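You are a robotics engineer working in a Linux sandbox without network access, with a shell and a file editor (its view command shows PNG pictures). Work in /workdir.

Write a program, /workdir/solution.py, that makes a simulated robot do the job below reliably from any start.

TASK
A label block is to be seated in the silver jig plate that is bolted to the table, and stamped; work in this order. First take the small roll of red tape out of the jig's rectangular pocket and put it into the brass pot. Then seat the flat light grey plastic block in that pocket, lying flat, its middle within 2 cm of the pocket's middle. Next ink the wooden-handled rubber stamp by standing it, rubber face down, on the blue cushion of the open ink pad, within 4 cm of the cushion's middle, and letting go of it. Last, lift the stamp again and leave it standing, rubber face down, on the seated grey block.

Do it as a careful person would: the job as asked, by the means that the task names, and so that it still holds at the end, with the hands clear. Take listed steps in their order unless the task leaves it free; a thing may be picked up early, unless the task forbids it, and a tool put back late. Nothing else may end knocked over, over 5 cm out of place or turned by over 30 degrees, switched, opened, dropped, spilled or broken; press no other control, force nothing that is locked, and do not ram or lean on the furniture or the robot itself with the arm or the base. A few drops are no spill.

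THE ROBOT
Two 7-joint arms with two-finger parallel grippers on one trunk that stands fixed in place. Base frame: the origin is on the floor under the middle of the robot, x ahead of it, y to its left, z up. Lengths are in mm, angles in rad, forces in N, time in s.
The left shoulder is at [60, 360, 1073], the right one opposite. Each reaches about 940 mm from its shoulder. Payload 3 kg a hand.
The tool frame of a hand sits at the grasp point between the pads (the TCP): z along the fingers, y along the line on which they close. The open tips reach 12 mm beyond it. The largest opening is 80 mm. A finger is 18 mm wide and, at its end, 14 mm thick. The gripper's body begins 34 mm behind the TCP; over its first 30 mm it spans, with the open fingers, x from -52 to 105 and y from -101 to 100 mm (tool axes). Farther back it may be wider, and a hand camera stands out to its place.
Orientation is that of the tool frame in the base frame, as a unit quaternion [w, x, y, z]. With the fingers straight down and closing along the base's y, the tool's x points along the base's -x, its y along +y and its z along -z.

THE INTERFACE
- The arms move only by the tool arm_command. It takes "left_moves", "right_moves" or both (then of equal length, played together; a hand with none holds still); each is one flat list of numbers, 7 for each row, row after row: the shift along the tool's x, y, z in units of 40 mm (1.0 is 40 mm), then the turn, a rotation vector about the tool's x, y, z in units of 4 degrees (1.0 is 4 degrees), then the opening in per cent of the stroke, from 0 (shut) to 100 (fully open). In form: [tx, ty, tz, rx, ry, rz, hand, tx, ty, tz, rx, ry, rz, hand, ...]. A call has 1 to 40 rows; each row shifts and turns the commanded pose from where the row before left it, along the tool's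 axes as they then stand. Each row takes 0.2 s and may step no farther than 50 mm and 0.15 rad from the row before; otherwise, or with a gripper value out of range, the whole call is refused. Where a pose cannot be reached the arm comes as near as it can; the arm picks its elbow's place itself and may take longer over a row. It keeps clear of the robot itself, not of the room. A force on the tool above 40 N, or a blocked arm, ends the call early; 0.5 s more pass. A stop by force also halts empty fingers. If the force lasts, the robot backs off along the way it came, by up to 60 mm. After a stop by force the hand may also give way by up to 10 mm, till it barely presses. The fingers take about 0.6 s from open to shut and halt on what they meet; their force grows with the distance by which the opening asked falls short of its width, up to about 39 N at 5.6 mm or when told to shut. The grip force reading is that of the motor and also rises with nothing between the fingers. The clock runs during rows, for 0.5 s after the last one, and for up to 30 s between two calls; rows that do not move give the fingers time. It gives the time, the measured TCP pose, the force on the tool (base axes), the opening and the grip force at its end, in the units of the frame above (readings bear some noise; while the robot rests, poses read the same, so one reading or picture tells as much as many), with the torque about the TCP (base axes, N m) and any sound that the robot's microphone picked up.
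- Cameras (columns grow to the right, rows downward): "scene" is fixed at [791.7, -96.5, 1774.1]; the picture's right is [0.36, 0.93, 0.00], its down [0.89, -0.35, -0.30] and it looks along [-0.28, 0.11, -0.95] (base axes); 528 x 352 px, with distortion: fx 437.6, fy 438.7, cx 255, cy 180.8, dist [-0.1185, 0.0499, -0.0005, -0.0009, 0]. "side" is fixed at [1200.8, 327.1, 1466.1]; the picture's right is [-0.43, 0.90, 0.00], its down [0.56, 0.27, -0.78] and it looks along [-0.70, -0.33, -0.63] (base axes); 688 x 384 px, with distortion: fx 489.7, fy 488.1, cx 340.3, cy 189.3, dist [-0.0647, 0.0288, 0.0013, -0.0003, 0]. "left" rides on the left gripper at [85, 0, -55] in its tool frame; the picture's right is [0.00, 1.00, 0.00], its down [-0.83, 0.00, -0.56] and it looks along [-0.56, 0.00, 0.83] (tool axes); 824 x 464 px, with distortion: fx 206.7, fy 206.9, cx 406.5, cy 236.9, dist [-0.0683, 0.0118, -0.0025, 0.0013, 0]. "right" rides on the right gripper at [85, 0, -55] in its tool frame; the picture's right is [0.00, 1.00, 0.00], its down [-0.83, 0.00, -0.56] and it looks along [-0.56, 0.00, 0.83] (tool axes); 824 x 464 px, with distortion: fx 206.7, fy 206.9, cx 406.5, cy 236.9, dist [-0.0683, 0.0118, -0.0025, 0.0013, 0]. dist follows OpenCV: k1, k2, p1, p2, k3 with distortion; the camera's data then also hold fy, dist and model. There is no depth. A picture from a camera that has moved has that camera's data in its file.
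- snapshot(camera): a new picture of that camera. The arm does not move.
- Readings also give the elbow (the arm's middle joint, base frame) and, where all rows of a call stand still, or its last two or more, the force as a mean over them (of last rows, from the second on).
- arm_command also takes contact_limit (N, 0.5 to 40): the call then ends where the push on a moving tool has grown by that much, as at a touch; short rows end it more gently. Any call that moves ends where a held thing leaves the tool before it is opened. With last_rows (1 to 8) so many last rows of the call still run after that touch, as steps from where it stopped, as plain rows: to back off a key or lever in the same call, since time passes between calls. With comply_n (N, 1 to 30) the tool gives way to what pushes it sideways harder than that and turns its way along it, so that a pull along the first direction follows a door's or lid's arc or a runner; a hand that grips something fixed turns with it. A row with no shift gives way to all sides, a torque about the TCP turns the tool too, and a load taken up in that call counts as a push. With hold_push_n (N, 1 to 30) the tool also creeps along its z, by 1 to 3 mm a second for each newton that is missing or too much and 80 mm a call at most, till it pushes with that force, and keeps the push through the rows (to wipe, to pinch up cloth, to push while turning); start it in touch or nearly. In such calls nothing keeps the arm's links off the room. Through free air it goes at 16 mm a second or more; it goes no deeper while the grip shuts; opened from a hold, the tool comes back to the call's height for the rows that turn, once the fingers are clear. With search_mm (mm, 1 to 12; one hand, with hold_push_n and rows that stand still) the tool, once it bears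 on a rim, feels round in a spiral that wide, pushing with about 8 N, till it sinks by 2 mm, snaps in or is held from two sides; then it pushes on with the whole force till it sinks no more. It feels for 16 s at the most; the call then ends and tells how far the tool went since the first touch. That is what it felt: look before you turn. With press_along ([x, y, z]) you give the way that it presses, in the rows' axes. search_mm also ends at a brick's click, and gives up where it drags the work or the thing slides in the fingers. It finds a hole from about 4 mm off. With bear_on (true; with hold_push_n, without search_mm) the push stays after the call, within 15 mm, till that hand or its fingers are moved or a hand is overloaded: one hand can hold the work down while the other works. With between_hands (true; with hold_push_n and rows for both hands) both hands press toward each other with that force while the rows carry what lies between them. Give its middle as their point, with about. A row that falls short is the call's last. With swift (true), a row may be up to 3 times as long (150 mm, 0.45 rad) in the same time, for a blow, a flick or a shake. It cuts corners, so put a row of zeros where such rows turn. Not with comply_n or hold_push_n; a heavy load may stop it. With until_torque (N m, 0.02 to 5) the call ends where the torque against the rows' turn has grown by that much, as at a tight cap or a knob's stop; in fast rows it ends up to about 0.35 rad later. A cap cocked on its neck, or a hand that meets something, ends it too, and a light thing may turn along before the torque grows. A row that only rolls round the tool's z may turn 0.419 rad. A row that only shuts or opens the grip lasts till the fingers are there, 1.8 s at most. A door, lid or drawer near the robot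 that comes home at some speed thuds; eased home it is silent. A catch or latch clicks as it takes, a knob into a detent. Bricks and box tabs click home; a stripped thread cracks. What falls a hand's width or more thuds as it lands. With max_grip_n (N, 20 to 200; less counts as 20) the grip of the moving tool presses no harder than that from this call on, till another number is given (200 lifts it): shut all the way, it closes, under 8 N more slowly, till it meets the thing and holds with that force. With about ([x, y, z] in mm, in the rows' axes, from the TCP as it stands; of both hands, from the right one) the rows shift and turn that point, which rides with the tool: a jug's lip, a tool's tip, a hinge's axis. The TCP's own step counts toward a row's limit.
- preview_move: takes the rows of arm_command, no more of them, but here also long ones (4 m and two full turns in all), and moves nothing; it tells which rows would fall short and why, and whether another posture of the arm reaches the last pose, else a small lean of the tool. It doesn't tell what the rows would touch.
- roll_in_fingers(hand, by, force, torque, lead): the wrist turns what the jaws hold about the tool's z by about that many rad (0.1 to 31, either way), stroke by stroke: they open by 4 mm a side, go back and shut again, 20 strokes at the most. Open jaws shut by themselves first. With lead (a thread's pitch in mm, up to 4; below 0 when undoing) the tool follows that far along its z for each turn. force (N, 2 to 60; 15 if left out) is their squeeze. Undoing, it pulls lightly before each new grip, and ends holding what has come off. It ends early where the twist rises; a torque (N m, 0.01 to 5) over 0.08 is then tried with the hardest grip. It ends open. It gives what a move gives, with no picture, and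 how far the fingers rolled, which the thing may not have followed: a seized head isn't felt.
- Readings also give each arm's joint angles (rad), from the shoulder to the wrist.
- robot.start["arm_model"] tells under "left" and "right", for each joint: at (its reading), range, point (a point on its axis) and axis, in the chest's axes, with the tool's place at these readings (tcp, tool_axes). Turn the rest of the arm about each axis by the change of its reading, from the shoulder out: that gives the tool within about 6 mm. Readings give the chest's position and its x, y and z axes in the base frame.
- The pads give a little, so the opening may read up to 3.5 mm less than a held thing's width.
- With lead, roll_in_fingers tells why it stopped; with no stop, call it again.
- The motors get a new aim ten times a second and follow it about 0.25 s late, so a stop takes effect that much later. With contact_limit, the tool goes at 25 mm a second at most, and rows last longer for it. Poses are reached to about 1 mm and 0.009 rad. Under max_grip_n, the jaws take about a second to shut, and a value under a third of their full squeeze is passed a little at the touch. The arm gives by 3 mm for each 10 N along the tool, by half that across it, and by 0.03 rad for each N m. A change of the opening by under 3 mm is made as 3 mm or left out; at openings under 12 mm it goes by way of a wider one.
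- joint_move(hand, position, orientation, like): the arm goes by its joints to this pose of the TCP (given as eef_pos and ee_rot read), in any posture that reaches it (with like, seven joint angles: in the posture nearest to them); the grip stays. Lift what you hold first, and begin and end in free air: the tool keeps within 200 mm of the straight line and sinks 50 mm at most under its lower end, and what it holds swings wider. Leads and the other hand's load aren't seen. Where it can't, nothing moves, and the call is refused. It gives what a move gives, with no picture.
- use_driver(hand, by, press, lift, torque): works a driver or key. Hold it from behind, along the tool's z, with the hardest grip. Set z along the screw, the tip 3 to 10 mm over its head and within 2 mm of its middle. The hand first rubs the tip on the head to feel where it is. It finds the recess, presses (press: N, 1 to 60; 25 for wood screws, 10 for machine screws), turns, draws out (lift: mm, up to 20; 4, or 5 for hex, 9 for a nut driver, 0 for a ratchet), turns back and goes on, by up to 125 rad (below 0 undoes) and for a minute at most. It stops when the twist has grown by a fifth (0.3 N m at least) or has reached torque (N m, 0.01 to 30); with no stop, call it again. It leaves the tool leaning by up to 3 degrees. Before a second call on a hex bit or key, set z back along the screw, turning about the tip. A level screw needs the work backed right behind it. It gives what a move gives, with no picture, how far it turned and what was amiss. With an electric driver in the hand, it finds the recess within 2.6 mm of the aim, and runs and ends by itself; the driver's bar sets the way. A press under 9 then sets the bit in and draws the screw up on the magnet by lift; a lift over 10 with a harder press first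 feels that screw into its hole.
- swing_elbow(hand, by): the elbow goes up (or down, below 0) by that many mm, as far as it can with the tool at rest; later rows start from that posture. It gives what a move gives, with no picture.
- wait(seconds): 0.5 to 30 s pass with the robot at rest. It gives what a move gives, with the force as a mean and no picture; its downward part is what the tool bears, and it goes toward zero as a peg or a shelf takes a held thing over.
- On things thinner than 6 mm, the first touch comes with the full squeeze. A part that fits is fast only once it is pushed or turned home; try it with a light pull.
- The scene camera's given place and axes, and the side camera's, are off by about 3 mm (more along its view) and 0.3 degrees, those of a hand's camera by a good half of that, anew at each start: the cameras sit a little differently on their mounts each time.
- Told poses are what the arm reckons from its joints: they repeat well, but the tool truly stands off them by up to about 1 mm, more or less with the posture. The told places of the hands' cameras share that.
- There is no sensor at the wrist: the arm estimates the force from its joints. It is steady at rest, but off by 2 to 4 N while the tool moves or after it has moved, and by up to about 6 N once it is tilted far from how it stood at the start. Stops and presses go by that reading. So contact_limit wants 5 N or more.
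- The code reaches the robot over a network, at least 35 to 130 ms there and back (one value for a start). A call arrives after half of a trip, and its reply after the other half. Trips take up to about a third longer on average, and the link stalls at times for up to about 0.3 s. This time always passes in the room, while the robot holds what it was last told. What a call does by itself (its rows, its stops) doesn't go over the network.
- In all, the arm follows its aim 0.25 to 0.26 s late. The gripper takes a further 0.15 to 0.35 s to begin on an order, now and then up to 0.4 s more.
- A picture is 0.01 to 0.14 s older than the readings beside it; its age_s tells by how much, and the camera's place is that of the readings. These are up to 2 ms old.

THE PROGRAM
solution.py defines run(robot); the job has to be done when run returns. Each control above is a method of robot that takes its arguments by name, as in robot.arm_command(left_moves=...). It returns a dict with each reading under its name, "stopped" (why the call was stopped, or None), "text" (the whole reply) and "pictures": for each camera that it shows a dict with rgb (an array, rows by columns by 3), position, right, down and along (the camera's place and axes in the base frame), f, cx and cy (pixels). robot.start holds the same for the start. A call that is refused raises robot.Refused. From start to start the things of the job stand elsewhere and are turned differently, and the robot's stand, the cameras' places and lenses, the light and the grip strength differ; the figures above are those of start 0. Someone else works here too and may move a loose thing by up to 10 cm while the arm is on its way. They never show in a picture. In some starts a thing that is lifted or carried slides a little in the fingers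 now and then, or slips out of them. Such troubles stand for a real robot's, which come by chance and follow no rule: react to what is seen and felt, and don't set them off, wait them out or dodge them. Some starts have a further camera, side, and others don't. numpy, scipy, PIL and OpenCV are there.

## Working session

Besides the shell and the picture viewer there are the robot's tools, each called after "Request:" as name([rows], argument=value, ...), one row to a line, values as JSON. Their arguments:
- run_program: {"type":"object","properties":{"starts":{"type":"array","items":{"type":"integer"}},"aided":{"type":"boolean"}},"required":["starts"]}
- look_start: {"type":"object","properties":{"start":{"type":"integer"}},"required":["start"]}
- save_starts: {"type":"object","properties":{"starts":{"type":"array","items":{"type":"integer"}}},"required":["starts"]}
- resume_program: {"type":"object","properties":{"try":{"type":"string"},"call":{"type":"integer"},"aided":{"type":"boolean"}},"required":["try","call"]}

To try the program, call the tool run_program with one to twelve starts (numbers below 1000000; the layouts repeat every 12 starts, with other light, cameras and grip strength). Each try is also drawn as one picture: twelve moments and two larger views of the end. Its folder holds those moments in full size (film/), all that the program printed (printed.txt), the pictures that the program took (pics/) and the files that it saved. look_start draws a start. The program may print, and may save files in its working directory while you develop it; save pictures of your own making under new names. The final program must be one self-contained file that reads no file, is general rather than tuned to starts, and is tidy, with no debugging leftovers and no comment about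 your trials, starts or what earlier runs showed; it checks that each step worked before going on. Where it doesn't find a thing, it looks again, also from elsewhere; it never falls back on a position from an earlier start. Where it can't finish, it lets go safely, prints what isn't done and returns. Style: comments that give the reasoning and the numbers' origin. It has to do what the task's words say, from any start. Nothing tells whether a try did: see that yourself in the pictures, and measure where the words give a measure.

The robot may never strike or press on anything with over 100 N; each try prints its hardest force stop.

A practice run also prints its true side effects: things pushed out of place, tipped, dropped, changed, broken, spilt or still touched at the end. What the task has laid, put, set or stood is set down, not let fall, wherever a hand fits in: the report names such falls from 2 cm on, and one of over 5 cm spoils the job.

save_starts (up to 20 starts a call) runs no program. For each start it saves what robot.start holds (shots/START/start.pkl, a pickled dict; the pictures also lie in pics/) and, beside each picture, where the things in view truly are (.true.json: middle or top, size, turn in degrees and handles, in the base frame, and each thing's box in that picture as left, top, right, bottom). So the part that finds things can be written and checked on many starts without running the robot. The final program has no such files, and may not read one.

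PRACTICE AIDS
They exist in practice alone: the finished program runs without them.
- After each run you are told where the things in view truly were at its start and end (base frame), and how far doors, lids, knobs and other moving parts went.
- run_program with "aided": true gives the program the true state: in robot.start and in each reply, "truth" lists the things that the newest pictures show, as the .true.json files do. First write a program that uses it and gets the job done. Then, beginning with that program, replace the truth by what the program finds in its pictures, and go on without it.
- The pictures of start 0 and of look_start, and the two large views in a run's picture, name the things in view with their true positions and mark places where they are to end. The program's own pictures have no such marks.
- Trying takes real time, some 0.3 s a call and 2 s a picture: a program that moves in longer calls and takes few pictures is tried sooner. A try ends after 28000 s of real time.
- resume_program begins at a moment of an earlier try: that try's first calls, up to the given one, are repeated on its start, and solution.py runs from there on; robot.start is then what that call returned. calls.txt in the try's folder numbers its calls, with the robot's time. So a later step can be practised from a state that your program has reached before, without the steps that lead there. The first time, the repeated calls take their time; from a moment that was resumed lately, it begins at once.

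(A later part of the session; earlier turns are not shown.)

```bash
cd /workdir; cat src/d_arm.py
```

```text
# ---------------------------------------------------------------- the arms
# A hand's pose is (x, y, z, yaw, pitch, roll).  With all angles 0 the fingers
# point down and the camera is on the side toward -x.  Pitch leans the fingers
# about their closing line, above 0 with the camera under; roll tips that line.

FINGERS_DOWN = np.diag([-1.0, 1.0, -1.0])
STROKE, TIP = 80.0, 12.0
CAMERA = np.array([85.0, 0.0, -55.0])


def pose_at(point, yaw, pitch=0.0, roll=0.0):
    return np.array([*point, yaw, pitch, roll], float)


def axes_of(pose):
    return turn('z', pose[3]) @ turn('y', -pose[4]) @ turn('x', -pose[5]) @ FINGERS_DOWN


def pose_of(point, axes):
    lean = axes @ FINGERS_DOWN
    return pose_at(point, bearing(lean[:, 0]), bearing((np.hypot(*lean[:2, 0]), lean[2, 0])),
                   -bearing((lean[2, 2], lean[2, 1])))


def shifted(pose, offset):
    return pose + [*offset, 0, 0, 0]


def placed(points, pose):
    return points @ axes_of(pose).T + pose[:3]


def between(start, end, step, angle):
    """Poses from start (left out) to end, no more than a step and an angle apart."""
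    change = end - start
    count = int(np.ceil(max(np.linalg.norm(change[:3]) / step, np.linalg.norm(change[3:]) / angle, 1)))
    return [start + change * (index + 1) / count for index in range(count)]


def in_hand(thing, pose):
    axes = axes_of(pose)
    return Thing(thing.name, (thing.at - pose[:3]) @ axes, axes.T @ thing.axes)


def in_room(held, pose):
    return Thing(held.name, placed(held.at, pose), axes_of(pose) @ held.axes)


def hand_for(held, at, axes):
    """The hand's pose that brings what it holds to that place and attitude."""
    hand = axes @ held.axes.T
    return pose_of(at - hand @ held.at, hand)


def finger_parts(gap):
    """Both fingers in the tool's frame: 14 mm thick at the tip, 27 at the root."""
    return [np.vstack([lattice((-9, 9), side * (gap / 2 + np.array([0, 14])), [TIP]),
                       lattice((-13, 13), side * (gap / 2 + np.array([0, 27])), [-34])])
            for side in (-1, 1)]


# The underside of the gripper, its box at the back, the camera, the flange's socket, and the wrist.
HAND = np.vstack([lattice((-28, 0, 28), np.linspace(-101, 101, 13), (-36, -66)),
                  lattice([-53], (-30, 0, 30), (-46, -76)),
                  lattice((55, 80, 103), (-22, 0, 22), (-54, -84)),
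                  lattice((-28, 0, 28), (-92, -70, 70, 92), (-92, -115, -138)),
                  lathe((50, -105), (55, -140), (85, -175), (100, -215))])


@functools.lru_cache
def hand_points(gap):
    return np.vstack([HAND, *finger_parts(gap), *[(part[:4] + part[4:]) / 2 for part in finger_parts(gap)]])


class Chain:
    """The joints of one arm, from the robot's own model of it.

    The arm places its elbow by the least change of its joints at each step.
    Doing the same here foretells where its wrist and forearm will be.
    """

    THICKNESS = 58.0  # the radius of the forearm and the wrist

    def __init__(self, start, side):
        model, chest = start['arm_model'][side], np.array(start['chest axes'])
        self.points = np.vstack([model['point'], model['tcp']]) @ chest + start['chest position']
        self.axes = np.array(model['axis']) @ chest
        self.tool = (np.array(model['tool_axes']) @ chest).T
        self.at = np.array(model['at'])
        self.low, self.high = np.array(model['range']).T
        # Half stretched with the fingers down: the elbow straight up, then swung out to either side.
        upright = np.array([0.0, 0.3, 0.0, 1.9, 0.0, np.pi - 2.2, (self.low[6] + self.high[6]) / 2])
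        pose, self.stances = self.pose(upright), [upright]
        for swing in (0.6, -0.6, 1.2, -1.2):
            joints = upright
            for _ in range(6):
                joints = self.solve(joints + swing / 6 * np.array([1, 0, -1, 0, 0, 0, 0]), pose)
            self.stances.append(joints)

    def frames(self, joints):
        """The places of the seven joints and the TCP, the joints' axes, and the tool's."""
        turns = Rotation.from_rotvec(self.axes * (joints - self.at)[:, None]).as_matrix()
        turns = np.array(list(itertools.accumulate(turns, np.matmul)))
        links = np.einsum('nij,nj->ni', turns, np.diff(self.points, axis=0))
        return (np.cumsum([self.points[0], *links], axis=0),
                np.einsum('nij,nj->ni', turns, self.axes), turns[-1] @ self.tool)

    def pose(self, joints):
        points, _, tool = self.frames(joints)
        return pose_of(points[7], tool)

    def clearance(self, joints, obstacles):
        """Of the forearm and the wrist, where the forearm bulges 70 mm along the sixth joint's axis."""
        points, axes, tool = self.frames(joints)
        forearm = np.linspace(points[5], points[3], 5)
        balls = np.vstack([forearm, forearm[:2] + 70 * axes[5], forearm[:2] - 70 * axes[5],
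                           points[7] - 207 * tool[:, 2]])
        return obstacles.clearance(balls) - self.THICKNESS

    def solve(self, joints, pose):
        """Joint angles near these for a pose nearby, or None."""
        goal = axes_of(pose)
        for _ in range(6):
            points, axes, tool = self.frames(joints)
            error = np.append((pose[:3] - points[7]) / 1000, Rotation.from_matrix(goal @ tool.T).as_rotvec())
            if np.abs(error).max() < 0.002:
                return joints
            rates = np.hstack([np.cross(axes, points[7] - points[:7]) / 1000, axes])
            joints = joints + rates @ np.linalg.solve(rates.T @ rates + 1e-5 * np.eye(6), error)
        return None

    def follow(self, joints, poses, obstacles, spare=0.0):
        """The joint angles at the end of a path that begins at these; None if on the way a joint
        comes to its stop or has to whip round, or a link comes too near to something.

        A plan keeps something to spare, so that it still holds from a slightly different posture.
        """
        room = min(8 + 8 * spare, self.clearance(joints, obstacles) - 3)
        low, high = self.low + 0.03 + 0.09 * spare, self.high - 0.03 - 0.09 * spare
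        low, high = np.minimum(low, joints - 0.02), np.maximum(high, joints + 0.02)
        for start, end in zip(poses, poses[1:]):
            for pose in between(start, end, 40.0, 10.0):
                last, joints = joints, self.solve(joints, pose)
                if (joints is None or np.abs(joints - last).max() > 0.8 - 0.3 * spare
                        or (joints < low).any() or (joints > high).any() or self.clearance(joints, obstacles) < room):
                    return None
        return joints


class Arm:
    """One arm: its reach, its rows and its camera."""

    def __init__(self, robot, side):
        self.robot, self.side, self.reading = robot, side, robot.start
        self.sign = 1 if side == 'left' else -1
        self.chain = Chain(robot.start, side)
        self.shoulder = self.chain.points[0]
        self.opening = STROKE
        self.held = None   # the thing in the fingers, in the tool's frame
        self.shunned = []  # poses that it has failed to get to
        self.cast = colour_cast(robot.start['pictures'][side])
        self.mount = np.zeros(3)  # how far its camera sits from where it is said to, in the tool's frame

    @property
    def gap(self):
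        return self.reading[self.side + '_finger_gap']

    @property
    def joints(self):
        return np.array(self.reading[self.side + '_joint angles'])

    @property
    def pose(self):
        w, x, y, z = self.reading[self.side + '_ee_rot']
        return self.wound(pose_of(self.reading[self.side + '_eef_pos'],
                                  Rotation.from_quat([x, y, z, w]).as_matrix()))

    # -- what it can do

    def twist(self, pose):
        """The last joint's turn from the middle of its range, which is 164 degrees each way."""
        return wrap(pose[3] - bearing(pose[:3] - self.shoulder) + 45 * self.sign)

    def wound(self, pose):
        """The same pose, its yaw counted so that no move passes the last joint's stop."""
        middle = bearing(pose[:3] - self.shoulder) - 45 * self.sign
        return pose_at(pose[:3], middle + self.twist(pose), *pose[4:])

    def wrist(self, pose):
        """By the arm's model it lies 207 mm behind the TCP and 88 to the side, about toward the shoulder."""
        along = axes_of(pose)[:, 2]
        behind = pose[:3] - 207 * along
        side = self.shoulder - behind
        side -= along * (side @ along)
        return behind + 88 * side / np.linalg.norm(side)

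    def slack(self, pose):
        """The reach to spare: the wrist gets from 230 to 719 mm from the shoulder."""
        distance = np.linalg.norm(self.wrist(pose) - self.shoulder)
        return min(719 - distance, distance - 230)

    def posture_for(self, poses, obstacles, spare=1.0):
        """Joint angles, aloft over the first of these poses, from which the arm gets
        down to it, through the others and up again.  Or None."""
        top = self.aloft(poses[0])
        turned = np.zeros(7)
        turned[0] = np.radians(bearing(top[:3] - self.shoulder)) * self.chain.axes[0, 2]
        turned[6] = np.radians(self.twist(top)) * self.sign
        for stance in self.chain.stances:
            start = pose_at(self.chain.pose(stance + turned)[:3], top[3])
            joints = self.chain.follow(stance + turned, [start, top], obstacles)
            if joints is not None and self.chain.follow(
                    joints, [top, *poses, self.aloft(poses[-1])], obstacles, spare) is not None:
                return joints.tolist()
        return None

    def drift(self, path, obstacles):
        """How far the third joint, which swings the elbow out, is turned at the end of a path (rad)."""
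        return abs(self.chain.follow(self.joints, [self.pose, *path], obstacles)[2])

    def aloft(self, pose):
        """A pose above this one, well within reach, from which a move by the joints is safe:
        it may sink 50 mm, the hand reaches 105 lower, and all on the bench is under 925."""
        offset = pose[:3] - 207 * axes_of(pose)[:, 2] - self.shoulder
        distance = np.hypot(*offset[:2])
        shift = (np.clip(distance, 380, 640) - distance) * heading(bearing(offset))
        return shifted(pose, shift + max(1090 - pose[2], 0) * UP)

    # -- moving

    def rows(self, poses, step, angle):
        rows, last = [], self.pose
        for target in poses:
            for pose in between(last, target, step, angle):
                axes = axes_of(last)
                spin = Rotation.from_matrix(axes.T @ axes_of(pose)).as_rotvec(degrees=True)
                rows.append([*((pose - last)[:3] @ axes / 40), *(spin / 4), 100 * self.opening / STROKE])
                last = pose
        return rows

    def call(self, control, **arguments):
        try:
            return control(**arguments)
        except self.robot.Refused as refusal:
            raise Setback(f'the {self.side} arm refused: {refusal}') from refusal

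    def fail(self, pose, reason):
        self.shunned.append(pose)
        raise Setback(f'the {self.side} arm does not get through: {reason}')

    def preview(self, path):
        """Ask the robot, which also knows its own body, before setting out."""
        rows = self.rows([*path[:-1:max(len(path) // 12, 1)], path[-1]], 300.0, 45.0)
        text = self.call(self.robot.preview_move, **{self.side + '_moves': np.ravel(rows).tolist()})['text']
        if 'fall short' in text:
            self.fail(path[-1], text)

    def send(self, rows, **options):
        """Play the rows; gives the reason if they were cut short."""
        for first in range(0, len(rows), 40):
            moves = {self.side + '_moves': np.ravel(rows[first:first + 40]).tolist()}
            self.reading = self.call(self.robot.arm_command, **moves, **options)
            if self.reading['stopped']:
                break
        stopped = self.reading['stopped']
        if self.held and ('left the tool' in (stopped or '') or self.gap < 4):
            name, self.held = self.held.name, None
            raise Slip(f'the {name} slipped out of the fingers')
        return stopped

    def move(self, *poses, step=45.0, angle=7.0):
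        """Go through the poses in free air."""
        stopped = self.send(self.rows(poses, step, angle))
        miss = self.pose - poses[-1]
        if stopped or np.linalg.norm(miss[:3]) > 8 or np.abs(wrap(miss[3:])).max() > 4:
            self.fail(poses[-1], stopped or 'it fell short')

    def feel(self, pose, force=6.0):
        """Go slowly toward a pose; says whether the hand touched something on the way.  A stop comes
        0.25 s late, so the last 20 mm, where a touch is likeliest, are taken at 10 mm a second."""
        way = between(self.pose, pose, 2.0, 1.0)
        stopped = self.send(self.rows(way[1:-10:2] + way[-10:], 5.0, 2.5), contact_limit=force)
        if stopped and 'blocked' in stopped:
            self.fail(pose, stopped)
        return bool(stopped)

    def swing(self, pose, joints):
        """Go to a pose by the joints, into that posture."""
        x, y, z, w = Rotation.from_matrix(axes_of(pose)).as_quat().tolist()
        self.reading = self.call(self.robot.joint_move, hand=self.side, position=pose[:3].tolist(),
                                 orientation=[w, x, y, z], like=joints)
        if self.reading['stopped']:
            self.fail(pose, self.reading['stopped'])

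    def set_gap(self, opening):
        self.opening = opening
        self.send([[0.0] * 6 + [100 * opening / STROKE]])

    # -- looking

    def body(self):
        """Convex parts that take in the upper arm, the forearm and the hand."""
        points, ball = self.chain.frames(self.joints)[0], lathe((55, -55), (80, 0), (55, 55))
        behind = points[7] - 150 * axes_of(self.pose)[:, 2]
        return ([np.vstack([ball + start, ball + end]) for start, end in
                 ((points[0], points[3]), (points[3], points[5]), (points[5], behind))]
                + [placed(hand_points(round(self.gap)), self.pose)])

    def view(self):
        """A picture from the hand's camera, in which the hand itself counts as unseen."""
        picture = dict(self.robot.snapshot(camera=self.side)['pictures'][self.side])
        picture['position'] = picture['position'] + axes_of(self.pose) @ self.mount
        own = finger_parts(self.gap) + [lattice((-28, 15), (-101, 101), (-34, -50))]
        return View(picture, self.cast, [placed(part, self.pose) for part in own])

    def calibrate(self):
        """The camera sits up to 5 mm off its told place.  Find that from the open fingers: each black
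        pad meets its pale finger 9.6 mm behind its face, along a side and then across its root."""
        corners = np.array([(9, 9.3, TIP), (9, 9.6, -3.7), (-9, 9.8, -3.7)]) + (0, self.gap / 2, 0)
        seam = np.vstack([np.linspace(start, end, 12)[2:-2] for start, end in zip(corners, corners[1:])])
        pale, black = [np.vstack([seam + (0, more, 0), (seam + (0, more, 0)) * (1, -1, 1)]) for more in (1, -1)]
        view, best = self.view(), np.zeros(3)
        for steps in (np.arange(-7.0, 7.5), np.arange(-1.0, 1.1, 0.2)):
            shifts = best + lattice(steps, steps, steps)
            outside, inside = [view.sample(view.light, placed(points - shifts[:, None], self.pose))
                               for points in (pale, black)]
            best = shifts[np.argmax((outside - inside).sum(axis=1))]
        self.mount += best

    def check_hold(self, view):
        """See how the tape or the stamp lies in the fingers now: between the flat
        pads it can slide two ways and turn about the closing line."""
        pose, held = self.pose, self.held
        expected = view.outline(in_room(held, pose).parts())
        masks = [mask for mask in patches(view, held.name) if (mask & expected).any()]
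        if not masks:
            return
        patch = Patch(view, held.name, max(masks, key=lambda mask: (mask & expected).sum()))

        def posed(change):
            out, aside, tilt = np.append(change, (0, 0))[:3]
            tilted = turn('y', tilt)
            return in_room(Thing(held.name, tilted @ held.at + [aside, 0, out], tilted @ held.axes), pose)

        # Held by its faces the tape shows only its rim, which tells no more than how far it has slid out.
        by_faces = held.name == 'tape' and abs(held.axes[1, 2]) > 0.9
        thing, _ = fit(view, patch.weight, posed, np.array([3.0] if by_faces else [3.0, 3.0, 8.0]))
        # The grip is known to 2 mm, as well as this fit, so only a plainly better pose replaces it.
        # Glare can hide a part of the thing, so some of it has to show where it was not expected.
        stray = (patch.mask & ~grown(expected, 3)).sum() / patch.mask.sum()
        if stray > 0.005 and patch.overlap(thing) > max(patch.overlap(in_room(held, pose)) + 0.05, 0.87):
            self.held = in_hand(thing, pose)
```

```bash
cd /workdir; cat src/e_plan.py
```

```text
# ---------------------------------------------------------------- planning

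HOVER = 60.0  # the hand looks once more from this far above a grip
# How far from the shoulder they can be delivered: into the pot the hand has to be upright, with the stamp it may lean.
REACH = {'tape': 800.0, 'stamp': 880.0}


def cost_of(option):
    return option[0]


def strain(arm, pose, points, obstacles):
    """How awkward a pose is, or None where it is out of reach or in something's way."""
    slack, twist = min(arm.slack(pose), arm.slack(shifted(pose, HOVER * UP))), abs(arm.twist(pose))
    if slack < 5 or twist > 152:
        return None
    wrist = arm.wrist(pose)  # with its bulge it takes 80 mm
    clearance = min(obstacles.clearance(placed(points, pose)),
                    obstacles.clearance(wrist[None]) - 80, wrist[2] - TABLE - 80)
    failures = sum(apart(pose, other) < 40 and np.abs(wrap(pose - other)[3:]).max() < 25 for other in arm.shunned)
    if clearance < obstacles.margin or failures > 2:
        return None
    return max(35 - slack, 0) + 0.14 * max(30 - clearance, 0) ** 2 + 0.3 * max(twist - 110, 0) + 60 * failures


def stretch(arm, point, limit):
    """The cost of reaching out near to a limit, or beyond it."""
    distance = apart(arm.shoulder, point)
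    return 0.1 * max(distance - limit + 100, 0) + 100 * (distance > limit)


def effort(start, end):
    """The cost of a move, on the scale of `strain`."""
    change = np.abs(end - start)
    return 0.02 * np.linalg.norm(change[:3]) + 0.05 * change[3] + 0.1 * change[4:].sum()


def ranked(arm, start, options, gap, obstacles, spread=15.0):
    """The possible ones of (cost, pose, note), cheapest first, with the move from
    start and their strain added; those dearer than the best by the spread are left out."""
    options = [(cost, arm.wound(pose), note) for cost, pose, note in options]
    options = sorted(((cost + effort(start, pose), pose, note) for cost, pose, note in options), key=cost_of)
    result, best = [], np.inf
    for cost, pose, note in options:
        if cost > best + spread:
            break
        extra = strain(arm, pose, hand_points(gap), obstacles)
        if extra is not None:
            result.append((cost + extra, pose, note))
            best = min(best, cost + extra)
    return sorted(result, key=cost_of)


def taut(heights):
    """The lowest string that passes over all these heights."""
    heights, index = np.array(heights), np.arange(len(heights))
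    for first, last in itertools.combinations(index, 2):
        span = index[first:last + 1]
        heights[span] = np.maximum(heights[span], np.interp(span, (first, last), heights[[first, last]]))
    return heights


def paths(arm, bench, goal):
    """Ways to a pose over or round what stands between, the best first.

    A load is carried low, so that it takes no harm if it slips, and over the bench.
    """
    start, held, points = arm.pose, arm.held, hand_points(round(arm.gap))
    obstacles = bench.obstacles(but=[held.name] if held else [], with_top=True)
    margin, detours = 25.0, [0]
    if held:
        points = np.vstack([points, *held.parts()])
        margin, detours = 15.0, [0, 50, -50, 100, -100, 160, -160]
    across = heading(bearing(goal - start) + 90)
    found = []
    for detour in detours:
        via = shifted((start + goal) / 2, detour * across)
        if detour and on_map(bench.inside, placed(held.at, via)) < 50:
            continue
        path = np.array([start, *between(start, via, 25.0, 7.0), *between(via, goal, 25.0, 7.0)])
        needed = np.array([pose[2] + obstacles.lift(placed(points, pose), margin) for pose in path])
        needed = np.max([needed, np.append(needed[1:], 0), np.append(0, needed[:-1])], axis=0)
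        needed[[0, -1]] = np.maximum(needed[[0, -1]], (start[2], goal[2]))
        path[:, 2] = taut(np.maximum(needed, TABLE))
        found.append((3 * path[:, 2].mean() + 0.4 * (apart(start, via) + apart(via, goal)), [*path, goal]))
    return [path for _, path in sorted(found, key=cost_of)]


def route(arm, bench, poses, spare=0.0):
    """The best way to the first of these poses that the arm can take from its present
    posture, so that it also gets through the others and up again.  Or None."""
    obstacles, beyond = bench.all_round(), [*poses[1:], arm.aloft(poses[-1])]
    return next((path for path in paths(arm, bench, poses[0])
                 if arm.chain.follow(arm.joints, [arm.pose, *path, *beyond], obstacles, spare) is not None), None)


YAWS = range(0, 360, 15)


def tips_below(pitch):
    """How far the fingers' lowest corners are under the TCP."""
    return TIP * math.cos(math.radians(pitch)) + 9 * math.sin(math.radians(abs(pitch)))


# Each of these yields (cost, the hand's pose, the thing as it would lie in the hand).


def grip_about(thing, point, yaw, pitch, depth):
    """A grip with the pads about a point and the fingers' lowest corners that deep under it."""
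    pose = pose_at(point + (tips_below(pitch) - depth) * UP - 0.1 * pitch * heading(yaw), yaw, pitch)
    return pose, in_hand(thing, pose)


def grips_on_flat_tape(tape):
    """From outside, leaning by 30 degrees, so that a quarter turn stands it on edge with
    the hand still off the bench.  The fingers' lowest corners stay 6 mm above its underside."""
    for yaw in YAWS:
        yield 0.0, *grip_about(Thing('tape', tape.at, turn('z', yaw)), tape.at, yaw, 30, 3.0)


def grips_on_standing_tape(tape):
    """By its faces, near the top of its wall: so it reaches the pot's floor while the
    gripper's body is still above the rim.  The ring is round, so any lean gives the same hold."""
    held = Thing('tape', (0, 0, 26), turn('x', 90))
    for side, pitch in itertools.product((90, -90), (0, 15, -15, 30, -30)):
        pose = pose_at(tape.at, bearing(tape.axes[:, 2]) + side, pitch)
        yield 0.2 * abs(pitch), shifted(pose, -axes_of(pose) @ held.at), held


def grips_on_standing_stamp(stamp):
    """By the round knob, from any side; leaning the hand adds up to 105 mm of reach."""
    for yaw, pitch in itertools.product(YAWS, (0, 15, -15, 30, -30, 45, -45, -55)):
        pose = pose_at(stamp.at + (KNOB - 2) * UP, yaw, pitch)
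        yield 0.3 * abs(pitch), pose, in_hand(stamp, pose)


def grips_askew_on_stamp(stamp):
    """The same with the closing line tipped too, which turns the wide gripper edgewise to a
    tall neighbour.  Up to 25 degrees both pads still meet the knob, above its neck."""
    for yaw, pitch, roll in itertools.product(YAWS, (0, 15, -15, 30, -30, 45, -45), (12, -12, 25, -25)):
        pose = pose_at(stamp.at + (KNOB - 2) * UP, yaw, pitch, roll)
        yield 0.3 * abs(pitch) + 0.6 * abs(roll), pose, in_hand(stamp, pose)


def grips_on_lying_stamp(stamp):
    """By the knob, from its end, leaning so that a quarter turn stands it up."""
    knob = stamp.at + KNOB * stamp.axes[:, 2]
    for (side, pitch), skew in itertools.product(((0, -35), (0, -45), (0, -55), (180, 35)), (0, 20, -20)):
        yaw = bearing(stamp.axes[:, 2]) + side + skew
        yield 0.5 * (abs(pitch + 45) + abs(skew)), *grip_about(stamp, knob, yaw, pitch, 9.0)


def grips_anyhow(thing):
    """Any hold that will do to carry the tape or the fallen stamp out of a bad place, lying as it lies."""
    axis = bearing(thing.axes[:, 2])
    if thing.name == 'tape':
        holds = [(0, (0, 0, 0), YAWS if thing.upright else (axis, axis + 180))]
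    else:  # the knob; the base by its length or its width; the base by its thickness, beside the neck
        holds = [(0, (0, 0, KNOB), np.add.outer((axis, axis + 180), (0, 20, -20)).ravel())]
        holds += [(10 + 5 * across, (x, 0, 8.5), bearing(thing.axes[:, across]) + np.array([90, -90]))
                  for x, across in ((0, 0), (22, 1), (-22, 1), (22, 2), (-22, 2))
                  if abs(thing.axes[2, across]) < 0.1 and x * thing.axes[2, 0] > -5]
    for cost, point, yaws in holds:
        for yaw, pitch in itertools.product(yaws, (30, 15, 0, -15, -30, -45)):
            yield cost + 0.2 * abs(pitch), *grip_about(thing, thing.at + thing.axes @ point, yaw, pitch,
                                                       3.0 if thing.upright else 9.0)


# Each of these yields (cost, the hand's pose with the thing set down, None).

def places_on_edge(held, rests):
    """The tape on edge.  The closing line stays level, and a tilt in the fingers is undone."""
    tilt = np.degrees(np.arctan2(-held.axes[0, 2], -held.axes[2, 2]))  # 30 as gripped flat
    side, pitches = (0, [wrap(tilt - 90, 180)]) if abs(held.axes[1, 2]) < 0.5 else (90, [0, 15, 30])
    for (cost, rest), pitch in itertools.product(rests, pitches):
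        pose = pose_at(rest.at, bearing(rest.axes[:, 2]) + side, max(pitch, -64))
        yield cost + 0.2 * max(pitch, 0), shifted(pose, -axes_of(pose) @ held.at), None


def places_in_pot(held, pot):
    """The fingers' roots have 5 mm of room in the mouth, so the hand may lean but little."""
    for yaw, pitch in itertools.product(YAWS, (0, 6, -6, 12, -12)):
        pose = pose_at(pot.at + (POT_FLOOR + TAPE_RADIUS) * UP, yaw, pitch)
        yield 2.0 * abs(pitch), shifted(pose, -axes_of(pose) @ held.at), None


def places_on_face(held, base, size):
    """The stamp on the cushion or the block, its whole rubber 4 mm in from the face's edges."""
    top = base.at + size[2] * UP
    for angle in (0, 10, -10, 20, -20, 30, -30, 45, -45, 60, -60, 90):
        reach = np.abs(turn('z', angle)[:2, :2]) @ (31, 16)
        room = np.array(size[:2]) / 2 - reach - 4
        if room.min() < 0:
            continue
        for flip, along, across in itertools.product((0, 180), (0, 1, -1), (0, 1, -1)):
            offset = np.minimum(room, (18, 10)) * (along, across)
            at = top + base.axes @ [*offset, 0]
            yield (0.25 * abs(angle) + 1.2 * np.linalg.norm(offset),
                   hand_for(held, at, turn('z', base.yaw + angle + flip)), None)


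def places_on_bench(held, spots):
    for (cost, spot), yaw in itertools.product(spots, range(0, 360, 30)):
        yield cost, hand_for(held, spot, turn('z', yaw)), None


def places_like(held, rests):
    for cost, rest in rests:
        yield cost, hand_for(held, rest.at, rest.axes), None


def views_from_above(point):
    """The camera at a point; straight under it, it sees no side faces of what lies there.
    It looks 34 degrees toward the fingers, so the hand leans the other way."""
    for yaw in range(0, 360, 30):
        pose = pose_at(point, yaw, -18)
        yield 0.0, shifted(pose, -axes_of(pose) @ CAMERA), None


def presses_on(block, spot, angles):
    """Both fingertips on the block about a spot, as far apart as it has room for."""
    for angle, pitch in itertools.product(angles, (0, 15, -15, 30, -30)):
        room = np.array(BLOCK[:2]) / 2 - np.abs(spot) - 12
        gap = min(2 * np.min(room / np.maximum(np.abs(heading(angle + 90)[:2]), 0.01)) - 14, 72)
        at = block.at + block.axes @ [*spot, 0] + (BLOCK[2] + tips_below(pitch)) * UP
        yield 0.2 * (72 - gap) + 0.5 * abs(pitch) + 3 * (pitch < 0), pose_at(at, block.yaw + angle, pitch), round(gap)


def presses_on_top(thing, shift):
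    """The shut fingertips on the tape, or on the fallen stamp's base, from any side."""
    part = thing.parts()[0]
    for yaw, pitch in itertools.product(YAWS, (0, 15, -15, 30, -30, 45, -45, -55)):
        yield 0.3 * abs(pitch), pose_at((*part.mean(axis=0)[:2], part[:, 2].max() + tips_below(pitch)), yaw, pitch), shift


class Scoop:
    """The hand as it holds the block by its faces.

    Its fingers point along a heading and slope down; `side` says whether its
    camera is to their left (1) or their right (-1).
    """

    OVERHANG = 26.0  # of the block's 80 mm: its middle stays 14 mm on the bench
    BITE = 19.0      # how far the lower finger reaches under it, 7 mm short of the bench

    def __init__(self, arm, side, forward, slope):
        self.arm, self.side, self.forward = arm, side, heading(forward)
        self.angles = (forward - 90 * side, 0.0, -(90 - slope) * side)
        self.along = self.forward * np.cos(np.radians(slope)) - UP * np.sin(np.radians(slope))
        self.above = self.forward * np.sin(np.radians(slope)) + UP * np.cos(np.radians(slope))

    def with_tip(self, point, gap):
        """The pose that has the lower fingertip's inner edge at a point."""
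        return self.arm.wound(pose_at(point - TIP * self.along + gap / 2 * self.above, *self.angles))

    def with_far_edge(self, point):
        """The pose that has the held block's lower far edge at a point."""
        return self.with_tip(point - (BLOCK[1] - self.BITE) * self.along, BLOCK[2])

    def taking(self, middle):
        """The way to a block at the edge with the jaws 40 mm open: down beside the bench, in
        with the lower tip 14 mm under the block, up till that tips it, and away with it."""
        far_edge = middle + BLOCK[1] / 2 * self.forward
        under = self.with_tip(far_edge - (BLOCK[1] - self.BITE) * self.forward - 14 * UP, 40.0)
        before, grip = shifted(under, -35 * self.along), self.with_far_edge(far_edge)
        return [shifted(before, 50 * UP - 10 * self.forward), shifted(before, -10 * self.forward), before,
                under, grip, shifted(grip, 25 * UP + 30 * self.forward)]

    def laying(self, middle):
        """The way to lay the block: down on its far edge; then, with the jaws 48 mm open, the
        lower fingertip lets the near edge down along an arc, and is drawn out from under it."""
        far_edge = middle + BLOCK[1] / 2 * self.forward
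        down = self.with_far_edge(far_edge)
        arc = [self.with_tip(far_edge + reach * (np.sin(slope) * UP - np.cos(slope) * self.forward), 48.0)
               for slope, reach in zip(np.radians([30, 20, 13, 11]), (66, 70, 74, 78))]
        return [shifted(down, 25 * UP), down, *arc, shifted(arc[-1], -18 * self.forward),
                shifted(arc[-1], 60 * UP - 28 * self.forward)]


def grip_width(held):
    if held.name == 'tape':
        return TAPE_WIDTH if abs(held.axes[1, 2]) > 0.5 else 2 * TAPE_RADIUS
    if held.name == 'stamp':  # by its base or by its knob
        return np.abs(held.axes[1]) @ (62, 32, 17) if np.linalg.norm(held.at) < 40 else 30.0
    return BLOCK[2]


def opening_for(held):
    """The opening with which the fingers come to a thing and leave it."""
    return min(round(grip_width(held)) + 30, STROKE)
```

```bash
cd /workdir; sed -n 1,330p src/f_job.py
```

```text
# ---------------------------------------------------------------- the job

class Job:
    def __init__(self, robot):
        self.robot, self.bench = robot, Bench()
        self.things = self.bench.things
        self.arms = [Arm(robot, 'right'), Arm(robot, 'left')]
        self.cast = colour_cast(robot.start['pictures']['scene'])
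        self.busy = None  # the arm that is out over the bench
        self.charted = self.seated = self.inked = False
        self.touched = None  # the block as it was thought to lie at a touch that didn't move it

    # -- getting about and looking

    def travel(self, arm, poses):
        """Bring one arm to the first of these poses, in a posture that is good for the others too.

        The other arm is put out of the way first.  Along straight paths the elbow drifts,
        so an empty hand that would end up awkwardly rises and goes by its joints instead.
        """
        if self.busy is not arm:
            self.retire()
        self.busy = arm
        path, all_round = route(arm, self.bench, poses, spare=float(not arm.held)), self.bench.all_round()
        if not arm.held and not (path and arm.drift(path, all_round) < max(abs(arm.joints[2]) + 0.1, 0.8)):
            # The poses may have shifted a little since they were planned.
            joints = arm.posture_for(poses, all_round) or arm.posture_for(poses, all_round, spare=0.4)
            if not joints:
                arm.fail(poses[0], 'no posture leads there')
            self.rise(arm)
            arm.swing(arm.aloft(poses[0]), joints)
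            path = route(arm, self.bench, poses)
        if not path:
            arm.fail(poses[0], 'no way leads there')
        arm.preview(path + poses[1:2])
        arm.move(*path)

    def rise(self, arm):
        """Up to where a move by the joints is safe.  If a joint's stop is in the way, the hand
        leans less or more, or turns, as it goes; failing that, 220 mm over the bench has to do."""
        tops = [arm.aloft(pose_at(arm.pose[:3], arm.pose[3] + spin, *np.clip(lean * arm.pose[4:], -65, 65)))
                for spin, lean in itertools.product((0, 45, -45), (1.0, 0.5, 0.0, 1.5, 2.5))]
        path = next(filter(None, (route(arm, self.bench, [top]) for top in tops)), None)
        arm.send(arm.rows(path or paths(arm, self.bench, tops[0])[0], 45.0, 7.0))
        if arm.pose[2] < TABLE + 220:
            raise Setback(f'the {arm.side} arm cannot rise')

    def retire(self):
        """The busy arm goes off to its own side, above the cabinet and out of the scene camera's way."""
        if self.busy:
            arm, inward = self.busy, self.bench.inward
            place = arm.shoulder + 400 * heading(inward + 42 * arm.sign)
            self.travel(arm, [arm.wound(pose_at((place[0], place[1], 1150.0), inward + 20 * arm.sign))])
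            self.busy = None

    def scene(self):
        picture = self.robot.snapshot(camera='scene')['pictures']['scene']
        return View(picture, self.cast, [part for arm in self.arms for part in arm.body()])

    def begin(self):
        """Get the arms out of the picture, then chart the bench."""
        self.bench.find_top(self.scene())
        for self.busy in self.arms:
            self.busy.set_gap(STROKE)
            self.busy.calibrate()
            self.retire()
        views = [self.scene()] + [arm.view() for arm in self.arms]
        self.bench.find_top(views[0], views[1:])
        missing, shoulders = self.bench.update(views[0], NAMES), [arm.shoulder for arm in self.arms]
        self.bench.chart_fixtures(views, shoulders)
        if missing:  # till it is found, a thing passes for a fixture
            self.survey()
            self.bench.chart_fixtures(views, shoulders)
        self.charted = True

    def survey(self):
        """Find the things anew; what the scene camera misses, the hands look for."""
        self.retire()
        bench = self.bench
        # The jig is bolted down, so one close look at it is enough; on it the block can't be told from afar.
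        settled = {'jig': self.jig_is_sure(), 'block': self.block_on_jig()}
        wanted = [name for name in NAMES if not settled.get(name)]
        missing = bench.update(self.scene(), wanted, ['block'], within=np.inf)
        self.seated &= self.block_on_jig()
        left = heading(bench.inward + 90)
        middle = bench.edge - left * (bench.edge @ left) + 130 * heading(bench.inward)
        places = [self.things[name].at for name in (*missing, 'pot', 'jig') if name in self.things]
        for place in places + [middle + offset * left for offset in (0, 250, -250, 500, -500)]:
            if missing and on_map(bench.top, place):
                with contextlib.suppress(Setback):
                    arm = self.view_from_above((*place[:2], TABLE), 240.0)
                    missing = bench.update(arm.view(), missing, within=np.inf)
        if missing:
            raise Setback(f'the {" and the ".join(missing)} cannot be found')

    def jig_is_sure(self):
        return 'jig' in self.things and self.things['jig'].doubt <= 8

    def block_on_jig(self):
        jig, block = self.things.get('jig'), self.things.get('block')
        return bool(jig and block and jig.covers(block.at, JIG))

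    def look(self, arm, *wanted):
        """Refresh what the hand's camera shows.  What is wanted and not there may have been moved or may
        blend with what is behind it, so it is looked for from higher up, and then by the scene camera."""
        view = arm.view()
        others = ['pad', 'pot', 'stamp'] + ['tape'] * (not self.bench.tape_in_pot())
        if arm.held:
            others = [name for name in others if name != arm.held.name]
            arm.check_hold(view)
        missing = self.bench.update(view, wanted, others)
        if missing and arm.slack(shifted(arm.pose, 70 * UP)) > 5:
            arm.move(shifted(arm.pose, 70 * UP))
            view = arm.view()
            missing = self.bench.update(view, missing)
        if missing:
            missing = self.bench.update(self.scene(), missing)
        if missing:
            raise Setback(f'the {" and the ".join(missing)} is not where it was')
        return view

    def choose(self, options, gap, but=(), arms=None, lift=0.0, then=lambda pose, note: []):
        """The cheapest option that an arm gets down to from `lift` above it, and on from,
        as a plan: (arm, poses, note), the poses being above it, at it, and what follows."""
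        obstacles, all_round, options = self.bench.obstacles(but), self.bench.all_round(), list(options)
        found = [(cost, arm, pose, note) for arm in arms or self.arms
                 for cost, pose, note in ranked(arm, arm.pose, options, gap, obstacles, spread=40.0)]
        for _, arm, pose, note in sorted(found, key=cost_of)[:30]:
            poses = [shifted(pose, lift * UP), pose, *then(pose, note)]
            if route(arm, self.bench, poses) if arm.held else arm.posture_for(poses, all_round):
                return arm, poses, note
        raise Setback('no pose of a hand is free and in reach')

    def view_from_above(self, point, height=190.0):
        """Bring a camera over a point; gives its arm."""
        arm, poses, _ = self.choose(views_from_above(point + height * UP), STROKE)
        self.travel(arm, poses)
        return arm

    def hover_over(self, plan, *needed):
        """Go above the planned pose and look; plan anew till the plan holds at close range.

        Between two equally good plans the pictures' noise decides, so a plan
        that was made from close by stands for as long as nothing has moved.
        """
        arm, poses, note = plan()
        for attempt in range(4):
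            self.travel(arm, poses)
            before, held = dict(self.things), arm.held
            self.look(arm, *needed)
            steady = (attempt > 0 and arm.held is held
                      and all(apart(thing.at, self.things[name].at) < 4 for name, thing in before.items()))
            new_arm, new_poses, new_note = plan()
            change = new_poses[0] - poses[0]
            alike = (new_arm is arm and np.linalg.norm(change[:3]) < 20 and np.abs(change[3:]).max() < 10
                     and route(arm, self.bench, new_poses))
            if alike or not steady:
                arm, poses, note = new_arm, new_poses, new_note
            if alike or steady:
                arm.move(poses[0])
                return arm, poses[1], note
        raise Setback('things do not stay where they are')

    # -- the tape and the stamp: picking up and setting down

    def beneath(self, point):
        """The flat things in or on which a point is."""
        return [key for key, size in (('jig', JIG), ('pad', CUSHION), ('block', BLOCK))
                if self.things[key].covers(point, size)]

    def plan_transfer(self, name, grips, places, target):
        """The best (arm, poses, hold) for a grip after which there is also a place, or None."""
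        thing = self.things[name]
        here = self.bench.obstacles(but=[name, *self.beneath(thing.at)])
        there = self.bench.obstacles(but=[name, *target])
        plans, best, grips = [], np.inf, list(grips(thing))
        for arm in self.arms:
            for cost, pose, held in ranked(arm, arm.pose, grips, opening_for(grips[0][2]), here, spread=np.inf):
                if cost > best + 10:
                    break
                for extra, end, _ in ranked(arm, pose, places(held), opening_for(held), there)[:4]:
                    best = min(best, cost + extra)
                    plans.append((cost + extra, arm, pose, held, end))
        all_round = self.bench.all_round()
        for _, arm, pose, held, end in sorted(plans, key=cost_of)[:80]:
            above = shifted(pose, HOVER * UP)
            poses = [above, pose, above, shifted(end, HOVER * UP), end]
            if arm.posture_for(poses, all_round):
                return arm, poses, held
        return None

    def spots_toward(self, name, start, goal):
        """(cost, place) of bare places on the way to a goal, from which one arm can go on to it."""
        spots = [(cost + 0.05 * (apart(spot, start) + apart(spot, goal))
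                  + min(stretch(arm, spot, 850) + stretch(arm, goal, REACH[name]) for arm in self.arms), spot)
                 for cost, spot in self.bench.free_spots(name)
                 if min(apart(arm.shoulder, spot) for arm in self.arms) < 850]
        return sorted(spots, key=cost_of)[:40]

    def rests_for(self, thing, grips, spots, goal):
        """(cost, pose) of the thing lying as it does on one of the spots, where
        a hand can give it one of the grips, best a hand that also reaches the goal."""
        obstacles = self.bench.obstacles(but=[thing.name])
        for (cost, spot), yaw in itertools.product(spots, range(0, 360, 30)):
            axes = turn('z', yaw) @ thing.axes
            body = np.vstack(SHAPES[thing.name]) @ axes.T
            low, high = body.min(axis=0), body.max(axis=0)
            rest = Thing(thing.name, spot - (*(low + high)[:2] / 2, low[2]), axes)
            options = list(grips(rest))
            costs = [option[0] + stretch(arm, goal, REACH[thing.name]) for arm in self.arms
                     for option in ranked(arm, arm.pose, options, opening_for(options[0][2]), obstacles, 0.0)]
            if costs and (apart(rest.at, thing.at) > 40 or yaw and not thing.upright):
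                yield cost + min(costs), rest

    def stands_for_tape(self, spots):
        tape = self.things['tape']
        standing = Thing('tape', tape.at, turn('x', 90)) if tape.upright else tape
        return list(self.rests_for(standing, grips_on_standing_tape, spots, self.things['pot'].at))

    def ways_for(self, name, goal, places):
        """(grips, places, what is at those places) for the tape or the stamp, the most direct first.

        Where it can't go to its goal in one grip (the tape lies flat, or no arm reaches both ends) it is
        stood on a bare place on the way.  Where it has fallen badly it is first laid somewhere better.
        """
        thing, at = self.things[name], self.things[goal].at
        spots = self.spots_toward(name, thing.at, at)
        if name == 'stamp':
            grips = grips_on_standing_stamp if thing.upright else grips_on_lying_stamp
            for grips in (grips, grips_askew_on_stamp) if thing.upright else (grips,):
                yield grips, places, self.beneath(at)
                yield grips, lambda held: places_on_bench(held, spots), []
        else:
            grips = grips_on_flat_tape if thing.upright else grips_on_standing_tape
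            if not thing.upright:
                yield grips, places, [goal]
            stands = self.stands_for_tape(spots)
            yield grips, lambda held: places_on_edge(held, stands), []
        if name == 'tape' or not thing.upright:
            rests = list(self.rests_for(thing, grips, spots[::2], at))
            yield grips_anyhow, lambda held: places_like(held, rests), []

    def transfer(self, name, goal, places):
        """Take the tape or the stamp a step toward its goal."""
        def plan():
            for grips, way, target in self.ways_for(name, goal, places):
                found = self.plan_transfer(name, grips, way, target)
                if found:
                    return found[0], found[1], (found[2], way, target)
            raise NoGrip(f'no hand can take the {name} on')

        try:
            arm, pose, (held, way, target) = self.hover_over(plan, name)
        except NoGrip:
            if name == 'stamp' and self.things[name].upright:  # that would only tip it over
                raise
            arm = self.draw_out(name)
        else:
            self.pick(arm, pose, held)
            self.set_down(arm, way, target)
        self.look(arm, name)

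    def plan_draw(self, name):
        """A press on a thing, and the best free shift of 60 mm: away from what is tall, and toward an arm."""
        thing = self.things[name]
        but = [name, *self.beneath(thing.at)]
        obstacles, points = self.bench.obstacles(but), np.vstack(thing.parts())
        middle, shares = points.mean(axis=0), np.linspace(0, 1, 5)

        def free(body, shift, margin):  # no tighter on the way than at its start
            rooms = [obstacles.clearance(body + share * shift) for share in shares]
            return min(rooms) >= min(rooms[0], margin) - CELL and rooms[-1] > 0

        shifts = [(min(stretch(arm, middle + shift, 850) for arm in self.arms)
                   - 0.2 * obstacles.clearance((middle + shift + 40 * UP)[None]), shift)
                  for shift in (60 * heading(angle) for angle in YAWS)
                  if free(points, shift, 10) and on_map(self.bench.inside, middle + shift) > 60]
        for _, shift in sorted(shifts, key=cost_of):
            options = [option for option in presses_on_top(thing, shift)
                       if free(placed(hand_points(0), option[1]), shift, 20)]
            with contextlib.suppress(Setback):
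                return self.choose(options, 0, but, lift=HOVER, then=lambda pose, shift: [shifted(pose, shift)])
        raise Setback(f'no hand gets to the {name}')

    def draw_out(self, name):
        """A grip needs room for the gripper's width, a press does not; gives the arm that has done it."""
        arm, pose, shift = self.hover_over(lambda: self.plan_draw(name), name)
        arm.set_gap(0.0)
        arm.feel(shifted(pose, -6 * UP))
        self.rub(arm, shifted(pose, shift))
        self.things[name] = Thing(name, self.things[name].at + shift, self.things[name].axes, doubt=30.0)
        arm.move(shifted(arm.pose, 40 * UP))
        arm.set_gap(STROKE)
        return arm

    def pick(self, arm, pose, held):
        arm.set_gap(opening_for(held))
        if arm.feel(pose, 10.0):
            arm.fail(pose, f'it met something on its way down to the {held.name}')
        arm.set_gap(0.0)
        if abs(arm.gap - grip_width(held)) > 6:
            arm.set_gap(opening_for(held))
            raise Setback(f'the fingers did not close on the {held.name}')
        arm.held = held
        arm.move(shifted(arm.pose, 20 * UP), step=10.0)

    def set_down(self, arm, places, target):
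        name = arm.held.name
        # Over the pot the tape has to clear the rim; elsewhere it is kept close to where it goes.
        height = POT_HEIGHT + 12 if 'pot' in target else 25.0
        needed = [key for key in target if key in ('pot', 'pad')]

        def plan():
            return self.choose(places(arm.held), opening_for(arm.held), [name, *target], [arm], height)

        for _ in range(3):
            _, pose, _ = self.hover_over(plan, *needed)
            arm.feel(shifted(pose, -12 * UP))
            if arm.pose[2] < pose[2] + 16:  # it may have slid out of the fingers by as much
                break
            arm.shunned.append(pose)
            arm.move(shifted(pose, height * UP), step=15.0)
        else:
            raise Setback(f'the {name} catches on something on its way down')
        held, arm.held = arm.held, None
        self.things[name] = in_room(held, arm.pose)
        self.things[name].doubt = 8.0
        arm.set_gap(arm.gap + 7 if 'pot' in target else opening_for(held))
        arm.move(shifted(arm.pose, max(height, HOVER) * UP), step=15.0)
```

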